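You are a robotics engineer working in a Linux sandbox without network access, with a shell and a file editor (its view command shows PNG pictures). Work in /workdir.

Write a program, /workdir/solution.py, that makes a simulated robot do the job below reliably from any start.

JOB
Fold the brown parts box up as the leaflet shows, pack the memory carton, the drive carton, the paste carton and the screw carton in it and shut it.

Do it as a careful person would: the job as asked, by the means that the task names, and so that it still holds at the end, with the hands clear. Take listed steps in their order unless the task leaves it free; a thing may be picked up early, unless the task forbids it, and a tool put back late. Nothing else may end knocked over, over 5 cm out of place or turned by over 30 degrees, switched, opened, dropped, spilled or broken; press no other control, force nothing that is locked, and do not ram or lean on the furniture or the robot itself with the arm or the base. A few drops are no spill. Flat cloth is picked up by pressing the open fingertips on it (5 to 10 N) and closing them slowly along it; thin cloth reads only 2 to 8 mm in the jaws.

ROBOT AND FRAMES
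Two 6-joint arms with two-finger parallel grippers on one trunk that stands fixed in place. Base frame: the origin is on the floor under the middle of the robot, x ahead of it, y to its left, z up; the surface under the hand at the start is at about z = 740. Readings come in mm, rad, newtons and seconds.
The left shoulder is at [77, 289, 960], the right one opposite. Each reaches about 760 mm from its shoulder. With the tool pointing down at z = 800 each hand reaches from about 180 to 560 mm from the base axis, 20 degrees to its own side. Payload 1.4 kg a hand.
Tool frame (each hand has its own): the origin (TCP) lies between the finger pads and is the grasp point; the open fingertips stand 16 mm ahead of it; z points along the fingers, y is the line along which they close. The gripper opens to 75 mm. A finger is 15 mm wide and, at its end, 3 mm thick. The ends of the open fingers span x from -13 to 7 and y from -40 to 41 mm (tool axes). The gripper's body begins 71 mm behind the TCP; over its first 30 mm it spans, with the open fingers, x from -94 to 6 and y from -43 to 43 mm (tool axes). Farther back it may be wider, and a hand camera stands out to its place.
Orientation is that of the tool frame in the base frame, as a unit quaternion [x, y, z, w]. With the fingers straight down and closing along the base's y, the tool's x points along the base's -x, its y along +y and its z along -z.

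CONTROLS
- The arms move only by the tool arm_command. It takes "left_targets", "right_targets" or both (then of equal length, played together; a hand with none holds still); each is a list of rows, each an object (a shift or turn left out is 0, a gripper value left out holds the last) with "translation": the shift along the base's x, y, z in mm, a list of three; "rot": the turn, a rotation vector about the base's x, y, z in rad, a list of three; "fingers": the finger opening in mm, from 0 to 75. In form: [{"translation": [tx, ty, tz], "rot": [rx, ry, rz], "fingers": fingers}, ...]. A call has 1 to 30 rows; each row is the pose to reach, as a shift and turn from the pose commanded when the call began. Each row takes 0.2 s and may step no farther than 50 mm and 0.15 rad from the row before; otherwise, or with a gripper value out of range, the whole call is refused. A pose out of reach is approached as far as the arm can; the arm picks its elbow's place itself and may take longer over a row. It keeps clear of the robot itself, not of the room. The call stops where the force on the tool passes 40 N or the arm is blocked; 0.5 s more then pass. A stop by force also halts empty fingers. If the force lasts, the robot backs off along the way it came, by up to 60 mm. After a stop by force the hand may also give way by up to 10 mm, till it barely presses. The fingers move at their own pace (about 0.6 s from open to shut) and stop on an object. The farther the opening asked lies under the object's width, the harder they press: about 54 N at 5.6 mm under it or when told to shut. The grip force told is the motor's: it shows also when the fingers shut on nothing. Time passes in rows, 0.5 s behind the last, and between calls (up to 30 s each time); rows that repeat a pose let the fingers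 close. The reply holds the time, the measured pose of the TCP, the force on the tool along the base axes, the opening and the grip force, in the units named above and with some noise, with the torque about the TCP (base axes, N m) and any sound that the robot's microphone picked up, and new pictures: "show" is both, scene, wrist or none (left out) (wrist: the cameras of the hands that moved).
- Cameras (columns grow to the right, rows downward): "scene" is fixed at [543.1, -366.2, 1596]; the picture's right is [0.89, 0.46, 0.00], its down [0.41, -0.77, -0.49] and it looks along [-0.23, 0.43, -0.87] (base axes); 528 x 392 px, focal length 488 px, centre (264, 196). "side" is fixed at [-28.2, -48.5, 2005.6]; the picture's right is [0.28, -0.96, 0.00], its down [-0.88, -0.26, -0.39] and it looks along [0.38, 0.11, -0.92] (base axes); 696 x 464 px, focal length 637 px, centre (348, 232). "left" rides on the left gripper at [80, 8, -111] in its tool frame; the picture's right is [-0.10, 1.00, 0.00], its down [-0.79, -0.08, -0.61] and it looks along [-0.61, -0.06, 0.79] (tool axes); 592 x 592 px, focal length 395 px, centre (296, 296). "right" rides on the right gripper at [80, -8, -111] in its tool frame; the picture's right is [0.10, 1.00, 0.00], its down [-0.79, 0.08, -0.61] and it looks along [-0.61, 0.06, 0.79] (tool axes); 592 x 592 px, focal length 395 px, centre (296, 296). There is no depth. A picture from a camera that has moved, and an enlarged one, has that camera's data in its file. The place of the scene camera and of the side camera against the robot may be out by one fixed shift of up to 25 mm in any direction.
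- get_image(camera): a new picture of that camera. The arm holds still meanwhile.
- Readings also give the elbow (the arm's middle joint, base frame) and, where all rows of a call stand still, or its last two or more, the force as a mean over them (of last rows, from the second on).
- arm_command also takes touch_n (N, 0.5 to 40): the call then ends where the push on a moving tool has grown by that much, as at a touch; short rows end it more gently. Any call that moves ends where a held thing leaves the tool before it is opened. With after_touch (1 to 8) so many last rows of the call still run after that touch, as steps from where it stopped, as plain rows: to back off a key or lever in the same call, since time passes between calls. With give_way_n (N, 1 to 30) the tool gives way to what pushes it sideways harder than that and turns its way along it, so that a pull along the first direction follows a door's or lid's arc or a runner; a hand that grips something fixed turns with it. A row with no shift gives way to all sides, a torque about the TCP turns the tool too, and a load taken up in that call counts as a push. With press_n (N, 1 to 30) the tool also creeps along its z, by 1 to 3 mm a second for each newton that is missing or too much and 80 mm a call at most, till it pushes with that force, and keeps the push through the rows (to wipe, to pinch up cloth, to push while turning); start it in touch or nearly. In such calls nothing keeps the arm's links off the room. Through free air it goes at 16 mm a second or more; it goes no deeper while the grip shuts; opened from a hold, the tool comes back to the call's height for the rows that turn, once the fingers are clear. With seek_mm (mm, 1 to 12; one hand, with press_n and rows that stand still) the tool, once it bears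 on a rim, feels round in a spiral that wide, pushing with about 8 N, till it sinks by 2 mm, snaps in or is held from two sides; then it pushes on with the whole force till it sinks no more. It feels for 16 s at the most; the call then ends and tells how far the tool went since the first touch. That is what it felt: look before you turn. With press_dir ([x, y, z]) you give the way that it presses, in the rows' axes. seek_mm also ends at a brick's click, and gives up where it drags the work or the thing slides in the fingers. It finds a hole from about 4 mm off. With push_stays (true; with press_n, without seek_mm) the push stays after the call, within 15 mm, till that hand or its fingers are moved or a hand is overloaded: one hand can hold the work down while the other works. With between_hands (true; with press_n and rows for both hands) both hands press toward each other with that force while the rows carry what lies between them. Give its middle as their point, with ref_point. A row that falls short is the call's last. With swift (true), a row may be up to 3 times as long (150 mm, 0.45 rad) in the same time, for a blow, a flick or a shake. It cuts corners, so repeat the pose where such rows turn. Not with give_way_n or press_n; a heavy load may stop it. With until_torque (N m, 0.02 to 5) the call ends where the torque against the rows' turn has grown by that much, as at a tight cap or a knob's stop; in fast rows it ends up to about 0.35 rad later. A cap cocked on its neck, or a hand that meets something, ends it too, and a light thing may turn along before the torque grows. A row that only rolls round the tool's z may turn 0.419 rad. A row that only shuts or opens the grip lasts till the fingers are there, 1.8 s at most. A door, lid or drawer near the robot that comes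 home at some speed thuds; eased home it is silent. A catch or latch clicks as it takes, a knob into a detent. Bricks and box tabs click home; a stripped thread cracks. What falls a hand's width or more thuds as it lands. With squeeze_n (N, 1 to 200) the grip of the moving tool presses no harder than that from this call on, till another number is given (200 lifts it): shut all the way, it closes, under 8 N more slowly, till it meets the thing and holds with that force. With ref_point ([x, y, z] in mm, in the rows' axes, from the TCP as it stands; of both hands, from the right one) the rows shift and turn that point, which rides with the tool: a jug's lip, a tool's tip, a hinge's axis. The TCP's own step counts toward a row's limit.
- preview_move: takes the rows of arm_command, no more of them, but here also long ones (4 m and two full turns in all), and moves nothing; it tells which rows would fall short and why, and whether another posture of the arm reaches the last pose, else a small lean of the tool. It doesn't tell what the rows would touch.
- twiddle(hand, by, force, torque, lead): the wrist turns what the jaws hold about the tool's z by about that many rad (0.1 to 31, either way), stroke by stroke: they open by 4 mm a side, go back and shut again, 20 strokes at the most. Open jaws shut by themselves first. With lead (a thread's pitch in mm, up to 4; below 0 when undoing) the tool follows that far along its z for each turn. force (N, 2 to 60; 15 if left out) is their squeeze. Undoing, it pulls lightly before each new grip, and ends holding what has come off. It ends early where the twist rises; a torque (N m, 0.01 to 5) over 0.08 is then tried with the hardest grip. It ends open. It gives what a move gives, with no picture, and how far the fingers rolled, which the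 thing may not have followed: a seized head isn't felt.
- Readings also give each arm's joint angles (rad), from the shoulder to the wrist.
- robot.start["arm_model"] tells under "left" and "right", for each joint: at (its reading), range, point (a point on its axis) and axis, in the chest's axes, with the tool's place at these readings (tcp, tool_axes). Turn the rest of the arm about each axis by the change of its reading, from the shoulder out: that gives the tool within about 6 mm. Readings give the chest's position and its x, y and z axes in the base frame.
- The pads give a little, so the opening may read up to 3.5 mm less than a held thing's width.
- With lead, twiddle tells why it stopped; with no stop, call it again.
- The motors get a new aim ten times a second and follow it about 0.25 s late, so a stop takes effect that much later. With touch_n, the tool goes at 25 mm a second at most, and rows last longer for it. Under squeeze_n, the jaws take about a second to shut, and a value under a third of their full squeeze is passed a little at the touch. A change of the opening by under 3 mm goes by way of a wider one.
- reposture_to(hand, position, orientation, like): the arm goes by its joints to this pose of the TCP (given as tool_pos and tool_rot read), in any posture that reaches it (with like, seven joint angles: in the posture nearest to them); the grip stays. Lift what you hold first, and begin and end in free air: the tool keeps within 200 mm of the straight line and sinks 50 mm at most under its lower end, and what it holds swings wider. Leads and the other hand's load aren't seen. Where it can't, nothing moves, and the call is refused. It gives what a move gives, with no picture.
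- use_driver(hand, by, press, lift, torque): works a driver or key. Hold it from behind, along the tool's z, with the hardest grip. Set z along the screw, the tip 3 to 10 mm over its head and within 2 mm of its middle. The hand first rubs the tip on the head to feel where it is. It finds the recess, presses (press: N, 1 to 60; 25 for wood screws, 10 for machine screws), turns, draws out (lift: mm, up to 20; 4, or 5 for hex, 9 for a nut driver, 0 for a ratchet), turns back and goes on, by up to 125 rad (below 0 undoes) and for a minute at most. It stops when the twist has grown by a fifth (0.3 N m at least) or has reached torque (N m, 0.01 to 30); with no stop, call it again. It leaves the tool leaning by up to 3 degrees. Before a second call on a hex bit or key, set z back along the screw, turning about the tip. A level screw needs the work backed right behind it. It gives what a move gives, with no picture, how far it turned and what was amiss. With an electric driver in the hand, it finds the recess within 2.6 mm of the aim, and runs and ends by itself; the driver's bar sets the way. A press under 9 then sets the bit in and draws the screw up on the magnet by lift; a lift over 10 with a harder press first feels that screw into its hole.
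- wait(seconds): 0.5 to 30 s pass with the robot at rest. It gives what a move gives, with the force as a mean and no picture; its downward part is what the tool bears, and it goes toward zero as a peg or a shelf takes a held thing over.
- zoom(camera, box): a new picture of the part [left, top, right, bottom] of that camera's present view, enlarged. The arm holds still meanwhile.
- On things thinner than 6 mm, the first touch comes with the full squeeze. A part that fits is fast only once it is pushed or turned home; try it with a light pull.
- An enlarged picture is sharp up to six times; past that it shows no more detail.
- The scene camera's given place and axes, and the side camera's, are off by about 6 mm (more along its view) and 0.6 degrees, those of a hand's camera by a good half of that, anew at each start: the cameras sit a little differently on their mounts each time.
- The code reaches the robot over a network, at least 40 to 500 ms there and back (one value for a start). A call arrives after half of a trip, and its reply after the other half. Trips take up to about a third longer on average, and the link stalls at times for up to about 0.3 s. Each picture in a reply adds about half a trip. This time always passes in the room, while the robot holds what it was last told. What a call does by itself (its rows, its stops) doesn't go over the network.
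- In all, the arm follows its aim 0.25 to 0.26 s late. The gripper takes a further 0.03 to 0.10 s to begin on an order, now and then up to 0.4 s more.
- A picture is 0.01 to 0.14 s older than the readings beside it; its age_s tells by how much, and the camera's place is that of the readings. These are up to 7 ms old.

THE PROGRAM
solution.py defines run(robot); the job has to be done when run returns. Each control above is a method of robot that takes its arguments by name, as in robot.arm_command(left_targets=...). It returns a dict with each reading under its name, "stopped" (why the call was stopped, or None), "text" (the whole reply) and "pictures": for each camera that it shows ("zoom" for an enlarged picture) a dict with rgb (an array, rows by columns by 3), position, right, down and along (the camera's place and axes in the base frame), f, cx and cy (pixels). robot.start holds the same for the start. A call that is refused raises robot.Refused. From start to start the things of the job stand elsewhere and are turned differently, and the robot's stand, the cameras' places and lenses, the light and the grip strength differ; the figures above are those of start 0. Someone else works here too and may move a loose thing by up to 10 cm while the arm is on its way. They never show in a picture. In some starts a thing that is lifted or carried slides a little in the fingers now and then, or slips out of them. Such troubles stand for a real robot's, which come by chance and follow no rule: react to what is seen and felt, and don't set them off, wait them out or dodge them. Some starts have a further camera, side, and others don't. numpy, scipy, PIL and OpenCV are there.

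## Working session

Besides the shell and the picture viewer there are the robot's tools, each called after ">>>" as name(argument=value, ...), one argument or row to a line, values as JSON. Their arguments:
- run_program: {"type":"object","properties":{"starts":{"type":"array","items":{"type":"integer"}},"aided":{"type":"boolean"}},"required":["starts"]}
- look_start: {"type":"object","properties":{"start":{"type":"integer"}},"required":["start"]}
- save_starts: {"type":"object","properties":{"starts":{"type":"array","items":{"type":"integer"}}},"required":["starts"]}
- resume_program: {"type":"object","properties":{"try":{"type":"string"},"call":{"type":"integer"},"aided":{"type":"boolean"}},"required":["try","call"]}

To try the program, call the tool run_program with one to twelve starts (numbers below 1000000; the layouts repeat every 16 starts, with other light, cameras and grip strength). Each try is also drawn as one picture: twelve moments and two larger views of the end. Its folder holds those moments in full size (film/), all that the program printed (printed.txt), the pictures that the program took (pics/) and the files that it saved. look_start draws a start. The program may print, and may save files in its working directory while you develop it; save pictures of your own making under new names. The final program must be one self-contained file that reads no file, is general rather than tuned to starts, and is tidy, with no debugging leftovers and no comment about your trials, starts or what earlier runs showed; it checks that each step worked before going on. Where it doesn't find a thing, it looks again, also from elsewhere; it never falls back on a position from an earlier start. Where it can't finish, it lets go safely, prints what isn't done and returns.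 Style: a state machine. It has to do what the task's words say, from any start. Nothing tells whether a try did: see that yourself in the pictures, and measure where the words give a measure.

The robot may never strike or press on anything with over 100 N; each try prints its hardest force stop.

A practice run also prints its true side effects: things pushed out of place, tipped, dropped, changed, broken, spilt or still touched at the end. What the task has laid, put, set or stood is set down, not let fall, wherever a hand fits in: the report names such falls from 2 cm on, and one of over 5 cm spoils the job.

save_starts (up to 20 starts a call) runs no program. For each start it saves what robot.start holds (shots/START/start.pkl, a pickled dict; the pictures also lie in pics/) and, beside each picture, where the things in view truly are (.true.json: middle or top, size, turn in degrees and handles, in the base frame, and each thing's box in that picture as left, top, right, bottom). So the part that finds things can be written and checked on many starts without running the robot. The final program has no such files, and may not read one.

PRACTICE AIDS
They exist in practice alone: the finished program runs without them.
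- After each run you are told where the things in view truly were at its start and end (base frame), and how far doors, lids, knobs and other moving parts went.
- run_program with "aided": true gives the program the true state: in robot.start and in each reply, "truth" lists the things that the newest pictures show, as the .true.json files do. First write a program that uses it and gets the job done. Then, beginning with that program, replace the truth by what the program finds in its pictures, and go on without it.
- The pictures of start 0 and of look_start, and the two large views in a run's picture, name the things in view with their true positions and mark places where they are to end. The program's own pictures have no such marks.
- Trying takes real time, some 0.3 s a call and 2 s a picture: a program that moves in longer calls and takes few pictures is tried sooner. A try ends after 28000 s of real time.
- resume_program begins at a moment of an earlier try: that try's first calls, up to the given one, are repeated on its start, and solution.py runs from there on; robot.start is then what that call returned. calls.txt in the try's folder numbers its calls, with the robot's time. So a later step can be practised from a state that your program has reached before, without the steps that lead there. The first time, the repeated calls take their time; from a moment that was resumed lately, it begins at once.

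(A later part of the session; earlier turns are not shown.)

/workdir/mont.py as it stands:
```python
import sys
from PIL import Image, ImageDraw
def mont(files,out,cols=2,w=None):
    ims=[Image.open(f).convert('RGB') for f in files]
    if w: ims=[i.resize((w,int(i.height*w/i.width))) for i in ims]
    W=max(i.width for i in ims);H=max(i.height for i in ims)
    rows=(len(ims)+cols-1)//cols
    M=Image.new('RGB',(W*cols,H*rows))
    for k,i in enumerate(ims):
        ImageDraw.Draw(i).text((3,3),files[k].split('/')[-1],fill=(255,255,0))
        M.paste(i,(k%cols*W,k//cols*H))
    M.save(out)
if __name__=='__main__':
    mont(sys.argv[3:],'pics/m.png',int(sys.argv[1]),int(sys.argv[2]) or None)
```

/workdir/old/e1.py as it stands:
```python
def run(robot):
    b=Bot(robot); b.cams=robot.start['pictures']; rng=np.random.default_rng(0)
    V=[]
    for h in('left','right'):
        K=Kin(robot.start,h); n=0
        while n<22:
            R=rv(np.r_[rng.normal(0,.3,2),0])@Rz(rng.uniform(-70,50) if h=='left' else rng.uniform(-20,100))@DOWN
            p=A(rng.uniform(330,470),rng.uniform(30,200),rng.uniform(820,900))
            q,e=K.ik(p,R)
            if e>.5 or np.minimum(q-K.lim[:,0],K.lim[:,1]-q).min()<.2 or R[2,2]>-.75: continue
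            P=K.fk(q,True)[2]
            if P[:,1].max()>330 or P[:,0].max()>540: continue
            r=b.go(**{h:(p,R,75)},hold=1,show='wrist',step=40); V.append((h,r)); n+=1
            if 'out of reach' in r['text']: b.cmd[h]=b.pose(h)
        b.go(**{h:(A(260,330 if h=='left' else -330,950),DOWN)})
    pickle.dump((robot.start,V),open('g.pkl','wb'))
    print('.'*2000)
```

View /workdir/pics/m.png

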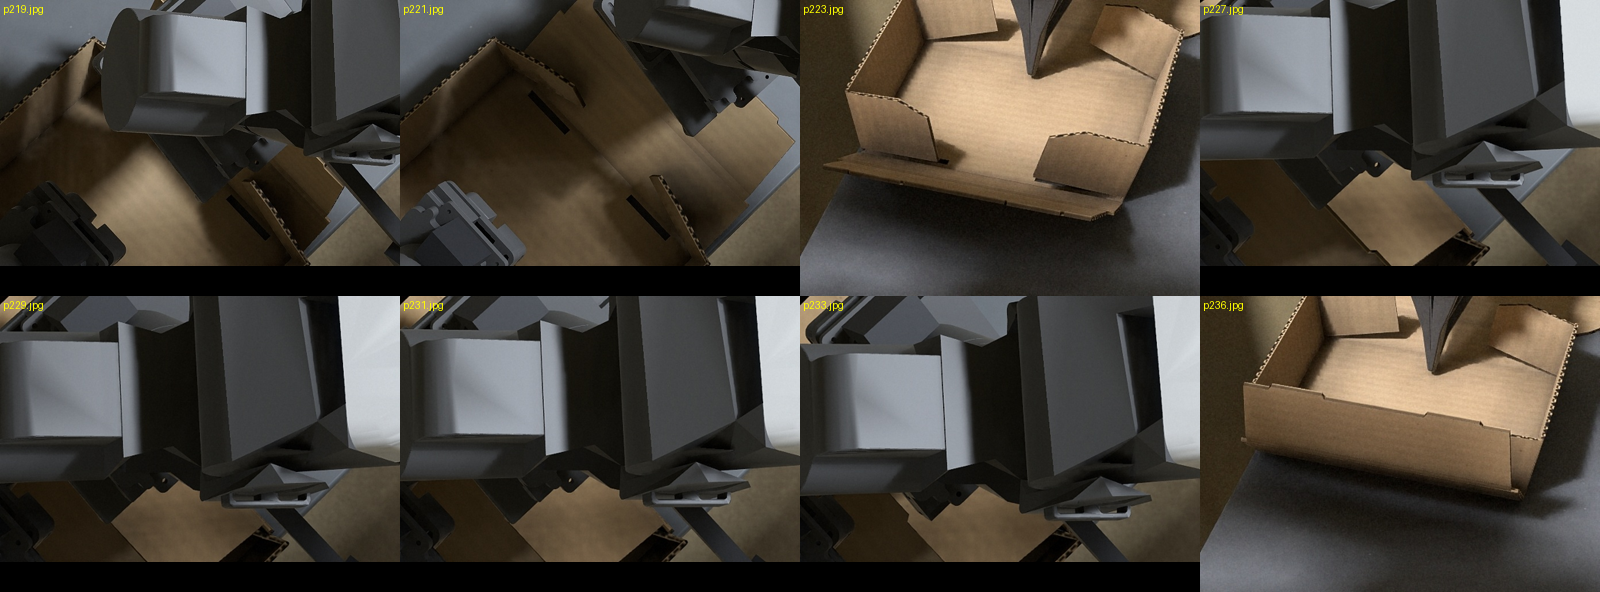

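```bash
cd /workdir; ls
```

```text
__pycache__
an.py
an2.py
build.sh
exp
fits.pkl
go.sh
lay.py
lib.py
mont.py
old
pics
rect.py
runs
s2.py
s3.py
shots
show.sh
solution.py
src
srch.py
start0
```

```bash
cd /workdir; wc -l src/*.py exp/*.py; cat src/a_geometry.py src/b_arm.py
```

```text
  125 src/a_geometry.py
  234 src/b_arm.py
   84 src/c_view.py
  192 src/d_box.py
   67 src/dev.py
  132 exp/e1.py
    6 exp/e2.py
   13 exp/keep.py
  138 exp/x.py
  991 total
"""Fold the brown parts box, pack the four cartons in it and shut it.

Lengths are in mm and angles in degrees, except joint angles and rotation vectors (rad).
A pose is a 4 x 4 matrix. "World" is the base frame with the table top at z = TABLE_Z.
"""
import math

import cv2
import numpy as np
from scipy.spatial.transform import Rotation

TABLE_Z = 740.0
TIP = 16.0  # the fingertips stand this far ahead of the TCP
FINGERTIPS = (0.0, 0.0, TIP)
HANDS = ("left", "right")
X, Y, Z = np.eye(3)
DOWN = np.diag([-1.0, 1.0, -1.0])


class Trouble(Exception):
    """A step could not be done or did not have its effect."""


# ---------------------------------------------------------------- geometry

def vec(*values):
    return np.array(values, float)


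def unit(v):
    v = np.asarray(v, float)
    return v / (np.linalg.norm(v, axis=-1, keepdims=True) + 1e-12)


def sind(angle):
    return np.sin(np.radians(angle))


def cosd(angle):
    return np.cos(np.radians(angle))


def wrap(angle, period=360.0):
    return (angle + period / 2) % period - period / 2


def from_rotvec(v):
    return cv2.Rodrigues(np.array(v, float))[0]


def to_rotvec(rot):
    return Rotation.from_matrix(rot).as_rotvec()


def angle_of(m):
    return math.degrees(math.acos(max(-1.0, min(1.0, (np.trace(m[:3, :3]) - 1) / 2))))


def turn(axis, angle):
    return from_rotvec(unit(axis) * np.radians(angle))


def pose(position=(0, 0, 0), rot=np.eye(3)):
    m = np.eye(4)
    m[:3, :3] = rot
    m[:3, 3] = position
    return m


def inverse(m):
    return pose(-m[:3, :3].T @ m[:3, 3], m[:3, :3].T)


def apply(m, points):
    return np.asarray(points, float) @ m[:3, :3].T + m[:3, 3]


def about(point, rot):
    """The pose that turns space by rot about a point."""
    point = np.asarray(point, float)
    return pose(point - rot @ point, rot)


def nudge(six):
    """A pose from a shift and a rotation vector in degrees."""
    return pose(six[:3], from_rotvec(np.radians(six[3:6])))


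def on_table(x, y, yaw):
    return pose((x, y, TABLE_Z), turn(Z, yaw))


def heading(v):
    return float(np.degrees(np.arctan2(v[1], v[0])))


def blend(a, b, share):
    rot = from_rotvec(share * to_rotvec(b[:3, :3] @ a[:3, :3].T)) @ a[:3, :3]
    return pose(a[:3, 3] + share * (b[:3, 3] - a[:3, 3]), rot)


def attitude(yaw, lean=0.0, toward=0.0):
    """Fingers down, turned by yaw, then leant so that they point toward a heading."""
    return turn(vec(sind(toward), -cosd(toward), 0), lean) @ turn(Z, yaw) @ DOWN


def tip_at(point, rot, spot=FINGERTIPS):
    """The tool pose that puts a spot of the tool (by default the fingertips) on a point."""
    return pose(np.asarray(point, float) - rot @ np.asarray(spot, float), rot)


def lowest_tip(tool, width=0.0):
    """The height of the lowest corner of the fingers' ends."""
    return apply(tool, block((-4, 4), (-width / 2 - 3, width / 2 + 3), (TIP,)))[:, 2].min()


def block(xs, ys, zs):
    return np.array([(x, y, z) for x in xs for y in ys for z in zs], float)


def jacobian(function, x, step=0.01):
    value = function(x)
    return value, np.array([(function(x + step * e) - value) / step for e in np.eye(len(x))]).T


# ---------------------------------------------------------------- arms

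class Arm:
    """Kinematics of one arm, and how its true pose differs from the one that it reads."""

    JOINTS = [0, 1, 3, 4, 5, 6]
    # Spread of the errors: joint offsets, base shift, camera mount, sag under the arm's weight.
    SPREAD = vec(0.7, 0.7, 0.7, 3, 3, 3, 20, 20, 12, 3, 3, 6, 0.4, 0.4, 0.4, 0.5, 0.5, 0.5)
    STIFFNESS = vec(350, 400, 330, 13, 13.5, 9)  # of the joints, N m / rad
    SHOULDER, UPPER, FORE, CRANK, WRIST = 20.0, 264.0, 252.3, 0.2402, 73.9
    HAND = vec(44.0, 0.0, 166.3)  # the TCP as seen from the middle of the wrist

    def __init__(self, side, start):
        model = start["arm_model"][side]
        points = np.array(model["point"]) + start["chest position"]
        self.side = side
        self.base = np.round(vec(*points[0, :2], points[1, 2]))
        self.limits = np.array(model["range"])[self.JOINTS]
        self.errors = np.zeros(len(self.SPREAD))
        self.note(start)
        self.home = self.commanded = self.reading
        self.opening = self.width
        self.doubt = 0.0  # how little the commanded pose is known, after a call was cut short
        self.mount = inverse(self.reading) @ camera_pose(start["pictures"][side])

    def note(self, reply):
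        side = self.side
        self.reading = pose(reply[side + "_tool_pos"],
                            Rotation.from_quat(reply[side + "_tool_rot"]).as_matrix())
        self.force = np.array(reply[side + "_force"])
        self.width = reply[side + "_grip_width"]

    def skeleton(self, q):
        """The places of shoulder, elbow, wrist pitch and wrist, and the tool's pose."""
        out = vec(math.cos(q[0]), -math.sin(q[0]), 0)
        across = vec(-out[1], out[0], 0)
        pitch = q[1] + q[2] + q[3]
        points = [self.base + self.SHOULDER * out]
        for length, angle in ((self.UPPER, q[1]), (self.FORE, q[1] + q[2] - self.CRANK), (self.WRIST, pitch)):
            link = math.sin(angle) * out + math.cos(angle) * Z
            points.append(points[-1] + length * link)
        x = math.cos(pitch) * out - math.sin(pitch) * Z
        y = math.sin(q[4]) * across + math.cos(q[4]) * link
        z = math.sin(q[4]) * link - math.cos(q[4]) * across
        rot = np.array([math.cos(q[5]) * x - math.sin(q[5]) * y, math.sin(q[5]) * x + math.cos(q[5]) * y, z]).T
        return np.array(points), pose(points[-1] + rot @ self.HAND, rot)

    def forward(self, q):
        return self.skeleton(q)[1]

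    def joints(self, tool):
        """Joint angles for a tool pose; beyond its reach the arm is stretched out."""
        x, _, z = tool[:3, :3].T
        wrist = apply(tool, -self.HAND) - self.base
        out = unit(wrist * (1, 1, 0))
        pitch = math.atan2(z @ out, z[2]) % (2 * np.pi)
        ahead = wrist @ out - self.SHOULDER - self.WRIST * math.sin(pitch)
        up = wrist[2] - self.WRIST * math.cos(pitch)
        bend = (ahead ** 2 + up ** 2 - self.UPPER ** 2 - self.FORE ** 2) / (2 * self.UPPER * self.FORE)
        bend = math.acos(max(-1.0, min(1.0, bend)))
        lift = math.atan2(ahead, up) - math.atan2(self.FORE * math.sin(bend),
                                                  self.UPPER + self.FORE * math.cos(bend))
        unrolled = math.cos(pitch) * out - math.sin(pitch) * Z
        return vec(-math.atan2(out[1], out[0]), lift, bend + self.CRANK, pitch - lift - bend - self.CRANK,
                   math.acos(max(-1.0, min(1.0, z[0] * out[1] - z[1] * out[0]))),
                   math.atan2(tool[:3, 1] @ unrolled, x @ unrolled))

    def offsets(self, q, errors):
        hand = (self.WRIST + 36 * math.sin(q[4])) * math.sin(q[1] + q[2] + q[3])
        fore = hand + self.FORE * math.sin(q[1] + q[2] - self.CRANK)
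        levers = vec((fore + self.UPPER * math.sin(q[1])) / 400, fore / 300, hand / 150)
        return np.radians(errors[:6] + vec(0, *(errors[15:18] * levers), 0, 0))

    def true_pose(self, q, errors=None):
        """Where the tool truly is when the joints read q."""
        errors = self.errors if errors is None else errors
        return pose(errors[6:9]) @ self.forward(q + self.offsets(q, errors))

    def joints_for(self, target):
        """The joint readings that put the tool at a true pose."""
        q = self.joints(pose(-self.errors[6:9]) @ target)
        return q - self.offsets(q - np.radians(self.errors[:6]), self.errors)

    def room(self, target):
        """How far the joints stay from their ends at a true pose; below 0 it is out of reach."""
        read = self.joints_for(target)
        both = np.array([read, read + self.offsets(read, self.errors)])
        return min((both - self.limits[:, 0]).min(), (self.limits[:, 1] - both).min(), both[:, 2].min() - 0.42)

    def slopes(self, q, spot):
        """How a spot of the tool moves with each joint."""
        return jacobian(lambda angles: apply(self.forward(angles), spot), q, 1e-4)[1]

    def pushing(self, target, force, spot=FINGERTIPS):
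        """The pose to ask for so that a spot of the tool, held up at target, pushes with a force."""
        q = self.joints_for(target)
        give = np.asarray(force, float) @ self.slopes(q, spot) / 1000 / self.STIFFNESS
        return target @ inverse(self.forward(q)) @ self.forward(q + give)

    @property
    def actual(self):
        return self.true_pose(self.joints(self.reading))

    @property
    def aim(self):
        return self.true_pose(self.joints(self.commanded))


class Rig:
    """Moves the hands through true poses and takes the pictures."""

    def __init__(self, robot):
        self.robot = robot
        self.arms = {side: Arm(side, robot.start) for side in HANDS}
        self.scene = robot.start["pictures"]["scene"]
        self.scene_fix = np.eye(4)
        self.heard = ""

    def rows(self, ways, step, swing):
        """Cut ways into rows of (pose as read, opening). A waypoint is a pose, an opening or both."""
        arms = self.arms
        now = {side: (arms[side].aim, arms[side].opening) for side in ways}
        rows = {side: [] for side in ways}
        for index in range(max(map(len, ways.values()))):
            goals, count = {}, 1
            for side, way in ways.items():
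                target, opening = now[side]
                point = way[index] if index < len(way) else ()
                for item in point if isinstance(point, tuple) else (point,):
                    if np.ndim(item):
                        target = item
                    else:
                        opening = float(item)
                goals[side] = target, opening
                change = inverse(now[side][0]) @ target
                count = max(count, np.linalg.norm(change[:3, 3]) / step, angle_of(change) / swing)
            count = math.ceil(count - 1e-6)
            for side, (target, opening) in goals.items():
                for k in range(1, count + 1):
                    between = blend(now[side][0], target, k / count)
                    if arms[side].room(between) < min(0.0, arms[side].room(now[side][0]) - 1e-3):
                        raise Trouble(f"the {side} hand can't reach {np.round(target[:3, 3])}")
                    rows[side].append((arms[side].forward(arms[side].joints_for(between)), opening))
            now = goals
        return rows

    def move(self, ways, step=35.0, swing=7.5, rest=0, **options):
        """Play the hands' ways together. Returns whether they ran to their ends."""
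        rows = self.rows(ways, step, swing)
        rows = {side: way + way[-1:] * rest for side, way in rows.items()}
        for first in range(0, len(next(iter(rows.values()))), 30):
            if not self.send({side: way[first:first + 30] for side, way in rows.items()}, options):
                return False
        return True

    def send(self, rows, options):
        call = dict(options)
        for side, way in rows.items():
            origin = self.arms[side].commanded
            call[side + "_targets"] = [
                {"translation": (target[:3, 3] - origin[:3, 3]).tolist(),
                 "rot": to_rotvec(target[:3, :3] @ origin[:3, :3].T).tolist(),
                 "fingers": float(np.clip(opening, 0, 75))} for target, opening in way]
        reply = self.robot.arm_command(**call)
        self.heard += reply["text"]
        whole = not reply["stopped"] and "out of reach" not in reply["text"]
        for side, arm in self.arms.items():
            arm.note(reply)
            if side in rows:
                arm.commanded, arm.opening = rows[side][-1]
            if reply["stopped"] or (side in rows and not whole):
                arm.commanded, arm.doubt = arm.reading, 1.0
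        return whole

    def swing_way(self, side, begin, end):
        """Poses from one to another with the joints turning evenly, the tips no lower than the ends."""
        arm = self.arms[side]
        first, last = arm.joints_for(begin), arm.joints_for(end)
        lowest = min(apply(begin, FINGERTIPS)[2], apply(end, FINGERTIPS)[2])
        for count in range(1, 90):
            way = [arm.true_pose(q) for q in np.linspace(first, last, count + 1)]
            changes = [inverse(a) @ b for a, b in zip(way, way[1:])]
            if all(np.linalg.norm(c[:3, 3]) < 33 and angle_of(c) < 7.4 for c in changes):
                break
        raised = [pose(Z * max(0.0, lowest - apply(p, FINGERTIPS)[2])) @ p for p in way]
        return [a if arm.room(a) >= 0 else b for a, b in zip(raised, way)][1:]

    def travel(self, side, target, opening=None, height=75.0):
        """Rise to a height over the table, cross over and come down to a pose in free air."""
        arm = self.arms[side]

        def above(low):
            high = pose(Z * max(0.0, TABLE_Z + height - apply(low, FINGERTIPS)[2])) @ low
            outward = np.cross(high[:3, 3] - arm.base, Z)
            for lean in range(0, 40, 3):
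                leant = about(apply(high, FINGERTIPS), turn(outward, lean)) @ high
                if arm.room(leant) >= min(0.05, arm.room(low)):
                    return leant
            return high

        begin, end = above(arm.aim), above(target)
        opening = arm.opening if opening is None else opening
        way = [begin] + [(p, opening) for p in self.swing_way(side, begin, end)] + [target]
        if not self.move({side: way}):
            raise Trouble(f"the {side} hand was stopped on its way")
        if arm.doubt > 0.2:
            arm.commanded = blend(arm.commanded, arm.reading, arm.doubt)
            arm.doubt /= 1 + arm.doubt

    def hand_view(self, side):
        arm = self.arms[side]
        picture = self.robot.get_image(camera=side)["pictures"][side]
        arm.reading = camera_pose(picture) @ inverse(arm.mount)
        view = View(picture, arm.actual @ arm.mount @ nudge(arm.errors[9:15]), side)
        view.hide_robot(self.arms)
        return view

    def scene_view(self, centre=None, size=None):
        """The scene camera's picture, or an enlarged part of it, size wide around a point."""
        where = camera_pose(self.scene) @ self.scene_fix
        if centre is None:
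            picture = self.robot.get_image(camera="scene")["pictures"]["scene"]
        else:
            whole = vec(*self.scene["rgb"].shape[1::-1])
            pixel, depth = View(self.scene, where).project(centre)
            half = whole / 2 * min(1.0, size * self.scene["f"] / depth / whole[1])
            pixel = np.clip(pixel, half, whole - half)
            box = [int(round(v)) for v in (*(pixel - half), *(pixel + half))]
            picture = self.robot.zoom(camera="scene", box=box)["pictures"]["zoom"]
        view = View(picture, where)
        view.hide_robot(self.arms)
        return view
```

```bash
cd /workdir; cat exp/e1.py; cat exp/e2.py; cat go.sh show.sh
```

```text
def level(angle): return vec(cosd(angle),sind(angle),0)
def across(out,cam,along,inward=0):
    l=np.cross(Z,level(out))*cam
    return turn(np.cross(Z,level(out)),inward)@attitude(heading(-l),along,heading(l))
def moment(angle,length): return 4.5*length/136*(4.4+min(angle,24)+0.41*max(0,angle-24))
def cloud(w):
    return np.concatenate([np.linspace(s[i],s[k],int(np.linalg.norm(s[i]-s[k])/3)+2) for s in gripper_solids(w) for i in range(8) for k in range(i) if bin(i^k).count('1')==1])
CL=cloud(0)
def inpoly(P,poly):
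    poly=np.array(poly,float); ok=np.ones(len(P),bool)
    for a,b in zip(poly,np.roll(poly,-1,0)): ok&=(b[0]-a[0])*(P[:,1]-a[1])-(b[1]-a[1])*(P[:,0]-a[0])>=0
    return ok
class Job:
    @property
    def B(j): return on_table(*j.place)
    def at(j,p,R,spot=FINGERTIPS): return j.B@tip_at(p,R,spot)
    def push(j,h,p,R,F,spot=FINGERTIPS): return j.rig.arms[h].pushing(j.at(p,R,spot),j.B[:3,:3]@F,spot)
    def peek(j,p=(0,0,20),size=420,cam='side'): j.rig.robot.peek(cam,j.cams[cam],apply(j.B,p),size)
    def true_place(j):
        spy=j.rig.robot; q=spy.quiet; spy.quiet=True; spy.truth.pop('brown parts box',0); spy.get_image(camera='scene'); spy.quiet=q; t=spy.truth
        a=[np.array(x['axis']) for x in spy.last['truth'] if x['name'].endswith(('wall','box lid','wall top','lid flap'))]; return vec(*t['brown parts box']['centre'][:2],heading(a[0]*np.sign(a[0][0])) if a else t['brown parts box']['yaw'])
    def sync(j): j.place=j.true_place()+j.off; log('place',j.place)
    def park(j,h): j.rig.travel(h,pose((290,280 if h=='left' else -230,900),DOWN))
    def hold(j,h,p,R,F=(0,0,-25)):
        p=vec(*p,3); j.rig.travel(h,j.at(p+6*Z,R),0); j.rig.move({h:[j.at(p,R),j.push(h,p,R,(0,0,-3)),j.push(h,p-Z,R,F)]},step=10); j.held=(h,p-Z,R)
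    def brace(j,F): h,p,R=j.held; j.rig.move({h:[j.push(h,p,R,F)]},step=10)
    def unhold(j): h,p,R=j.held; j.rig.move({h:[j.at(p,R),j.at(p+15*Z,R)]},step=12)
    def lift(j,h,d=15):
        a=j.rig.arms[h]; j.rig.move({h:[a.actual,pose((0,0,d))@a.actual]},step=12)
    def slide(j,h,p,R,goal):
        a=j.rig.arms[h]; p=vec(*p,3); j.rig.travel(h,j.at(p+6*Z,R),70); j.rig.move({h:[j.push(h,p,R,(0,0,-8))]},step=5)
        grip=inverse(j.B)@a.actual; G=on_table(*goal)@grip; aim=G
        for _ in range(2):
            j.rig.move({h:[a.pushing(aim,(0,0,-8))]},step=10,swing=3); e=G[:3,3]-a.actual[:3,3]; aim=pose(e*(1,1,0))@aim
        j.lift(h); j.sync()
    def ang(j,p=(0,0,20),size=300,cam='side'):
        spy=j.rig.robot; q=spy.quiet; spy.quiet=False; j.peek(p,size,cam); spy.quiet=q
    def pic(j,h):
        spy=j.rig.robot; q=spy.quiet; spy.quiet=False; r=spy.zoom(camera=h,box=[146,170,446,400]); cv2.imwrite(f'p{spy.n:03d}.jpg',r['pictures']['zoom']['rgb'][...,::-1]); spy.quiet=q
    def pry(j,h,c,out,width,cam,along=0,drop=2.5,top=26,squeeze=14,press=25):
        o=level(out); a=j.rig.arms[h]; w=width+8; rig=j.rig; ax=np.cross(o,Z)
        R=across(out,cam,along,np.degrees(drop/w)); s=np.sign((R@Y)@o); sx=5*np.sign(-(R@X)[2].round(2))
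        inner=(sx,-s*(w/2+1.5),TIP); p=vec(*c,2.5)-6*o
        def tips(): return [_f(apply(inverse(j.B)@a.actual,(sx,k*s*a.width/2,TIP))) for k in(-1,1)]
        rig.travel(h,j.at(p+8*Z,R,inner),w,height=40)
        rig.move({h:[j.push(h,p,R,-f*Z,inner) for f in(2,press)]},step=6); log('down',*tips(),a.force)
        rig.move({h:[width-8]},squeeze_n=squeeze); log('shut',*tips(),a.width)
        if a.width>width-3:
            inner=(sx,-s*(a.width/2+3),TIP); T=a.actual; P=apply(T,inner); ax=j.B[:3,:3]@ax
            rig.move({h:[a.pushing(about(P,turn(ax,t))@T,-press*Z,inner) for t in np.linspace(0,top,9)[1:]]},step=30); log('up',*tips(),a.width,a.force)
            a.note(rig.robot.wait(seconds=3)); log('held',a.width); j.pic(h)
        rig.move({h:[w+4]},squeeze_n=200); j.lift(h); j.pic(h)
    def fold(j,h,c,out,width,R,top,force=10,wait=5,w=55,N=5):
        o=level(out); s=np.sign((R@Y)@o); c=vec(*c,1.5); a=j.rig.arms[h]; rig=j.rig
        spot=(5*np.sign(-(R@X)[2].round(2)),s*w/2,TIP); p=c+o*width-1.5*Z
        def arc(t,f=None,more=0):
            r=width-11*np.clip((t-45)/45,0,1)+more; rad=o*cosd(t)+Z*sind(t); tan=-o*sind(t)+Z*cosd(t)
            return j.push(h,c+r*rad-1.5*tan,R,tan*f if f is not None else tan*110/width-rad*np.interp(t,(20,45,80),(N,2.5,0)),spot)
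        rig.travel(h,j.at(p+6*o+8*Z,R,spot),w,height=65)
        rig.move({h:[j.at(p+6*o,R,spot),j.push(h,p+6*o-4*Z,R,-4*Z,spot)]},step=6)
        dz=np.clip(apply(inverse(j.B)@a.actual,spot)[2],-6,4)*Z
        rig.move({h:[j.push(h,p+dz,R,-5*Z-N*o,spot)]},step=8)
        rig.move({h:[j.push(h,p+dz+5*Z,R,-N*o,spot)]},step=2.5)
        rig.move({h:[arc(10),arc(20),arc(28),arc(36),arc(45)]},step=11)
        got=apply(inverse(j.B)@a.actual,spot); lag=(got-apply(inverse(j.B)@a.aim,spot))@o; log('dz',dz[2].round(1),got,lag.round(1))
        rig.move({h:[arc(t) for t in np.linspace(45,top,int((top-45)/12)+2)[1:]]+[arc(top,force)]},step=14)
        if wait: rig.robot.wait(seconds=wait)
        j.ang(c,260)
        rig.move({h:[arc(top-5,2)]+[arc(t,0) for t in np.linspace(top-15,max(top*0.55-12,15),4)]+[arc(max(top*0.55-20,15),0,10)]},step=16)
        j.ang(c,260)
    def ear(j,h,su,sv,R,top=138,z=11,e=42):
        name=('left' if su<0 else 'right'); ear=name+(' front ear' if sv<0 else ' back ear')
        def pt(t,f=0,gap=0):
            P=panel_poses({name+' side':86,ear:t})[ear]; p=apply(P,(su*(86.7+z),sv*(68+e),0)); p[2]=z+np.clip(t-40,0,50)/5
            L=apply(inverse(P)@tip_at(p,R),CL); L=L[inpoly(L,PANELS[ear][3])]; n=P[:3,2]*(1,1,0)
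            return j.push(h,p-n*(L[:,2].max()+gap),R,n*f)
        j.rig.travel(h,pt(-10,0,10),0); j.rig.move({h:[pt(t,1) for t in (0,15,35)]},step=8,rest=4); j.ang((su*60,sv*60,20),260)
        j.rig.move({h:[pt(20)]+[pt(t,0.8) for t in np.linspace(35,top,9)]},step=14)
        j.rig.robot.wait(seconds=3); j.ang((su*60,sv*60,20),260)
        j.rig.move({h:[pt(t) for t in (top-25,top-50,60)]+[pose(40*Z)@pt(60)]},step=20)
    def roll(j,h,u,R,w=50,look=True):
        s=np.sign((R@Y)[1]); spot=(3,s*(w/2+1.5),TIP); a=j.rig.arms[h]
        def pt(fw,T,extra=0):
            P=panel_poses({'front wall':fw,'wall top':T/2,'inner wall':T/2})['inner wall']
            edge=apply(P,(u,-172.7,0)); face=apply(P,(u,-127.5-34,0)); k=np.clip((fw+T-70)/40,0,1)
            p=(1-k)*(edge-vec(0,4+extra,12))+k*face
            top=apply(P,(u,-124,1.5)); r=p-top; Fv=0 if extra else 4*min(1,fw/80)
            Fz=0 if T<45 else np.clip((Fv*r[2]-moment(T/2,165))/max(r[1],20),-14,0)
            return j.push(h,p,R,(0,Fv,Fz),spot)
        j.rig.travel(h,pt(20,0,8),w)
        for part in ([(30,3),(45,10),(60,17),(75,28),(88,42),(91,55)],[(91,70),(91,85),(91,100)],[(91,115),(91,135)]):
            j.rig.move({h:[pt(*x) for x in part]},step=14)
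            if look: j.peek((-40,-70,25),200,'side')
        j.rig.move({h:[(j.push(h,(u,-55,28),R,(0,3,-8)),34),(j.push(h,(u,-67,24),R,(0,4,-2)),8),0,0]},step=4)
        j.peek((-40,-70,25),200,'side')
        j.rig.move({h:[j.at((u,-68,24),R),30,30,j.at((u,-68,70),R)]},step=10)
def setup(robot):
    spy=Spy(robot)
    if STATE: j=load_state(spy); spy.box=lambda:j.B; return j,spy
    j=Job(); j.rig=rig=Rig(spy); spy.rig=rig; j.cams={c:{k:v for k,v in robot.start['pictures'][c].items() if k!='rgb'} for c in('scene','side') if c in robot.start['pictures']}
    spy.quiet=True
    rig.move({'left':[pose((330,200,960),DOWN)],'right':[pose((300,-300,950),DOWN)]})
    v=rig.hand_view('left'); m=match_blank(v,(430,200),180,range(-36,37,3))
    j.place=np.array(m[1:]); S=[]; TO=[]; FI=[]
    views={'left':[((-90,20,200),0,0,0),((-20,30,150),-70,0,0),((-40,60,150),50,0,0),((0,-50,110),-20,25,-60),((0,-40,70),-60,10,180),((10,90,110),10,25,20),((-70,-40,70),-80,15,-90)],
           'right':[((-70,-100,150),30,15,60),((0,-130,110),90,15,90),((-30,-60,110),0,30,70),((20,-60,120),60,35,50),((-70,-100,80),70,15,0),((30,-110,80),140,25,70)]}
    touches={'left':[((-70,30),attitude(-80)),((50,30),attitude(60,15,-60))],'right':[((-30,-100),attitude(30,15,0)),((20,-40),attitude(60,30,60))]}
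    for h in HANDS:
        a=rig.arms[h]; V=[]
        for k,(p,yaw,lean,to) in enumerate(views[h]):
            try: rig.travel(h,j.at(p,attitude(yaw,lean,to)),75)
            except Trouble as e: log(e); continue
            v=rig.hand_view(h); g=j.place; V.append(v)
            if k<2: g=match_blank(v,g,70,g[2]+np.arange(-10,11,2))[1:]
            seen,W,n=sight_blank(v,on_table(*g))
            if n>80: S.append((h,a.joints(a.reading),seen,W))
            j.place,size=calibrate(rig.arms,S,FI,TO,j.place)
        rays=sight_fingers(a,V); log('rays',None if rays is None else rays.ravel()*v.f)
        if rays is not None: FI.append((h,a.width,rays))
        j.place,size=calibrate(rig.arms,S,FI,TO,j.place)
        log(h,j.place,a.errors,size)
        for p,R in touches[h]:
            rig.travel(h,j.at((*p,14),R),0); out=[]
            for z in np.arange(6,-14,-3):
                rig.move({h:[j.at((*p,z),R)]},rest=1); out.append(_f((lowest_tip(a.actual)-743,a.force[2])))
                if a.force[2]>9: break
            log('touch',*out); j.lift(h)
        j.park(h)
    pickle.dump((S,FI,{h:a for h,a in rig.arms.items()} and None),open('cal.pkl','wb'))
    j.off=j.place-j.true_place(); log('off',j.off); spy.box=lambda:j.B; spy.quiet=False
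    save_state(j,spy)
    return j,spy
def run(robot):
    j,spy=setup(robot); rig=j.rig; spy.quiet=True
    j.fold('right',(0,-71.5),-90,101,across(-90,-1,-28,6),70,1,3,N=4)
    j.park('right'); spy.quiet=False; j.peek((0,-60,20),250,'scene'); j.sync(); save_state(j,spy)
    j.roll('right',0,across(-90,-1,-28,0))
    j.park('right'); j.peek((0,-60,20),250,'scene'); j.sync(); save_state(j,spy)
#!/bin/bash
cd /workdir; cat exp/e1.py exp/e2.py > exp/x.py; ./build.sh exp/x.py ${1:+$(ls runs/$1*/state_$2.pkl)}
#!/bin/bash
cd /workdir; rm -f pics/m.png; R=${3:-$(ls -d runs/* | tail -1)}; cat $R/log.txt | cut -c1-220 | uniq; python3 mont.py ${1:-3} ${2:-480} $R/p[0-9]*.jpg
```

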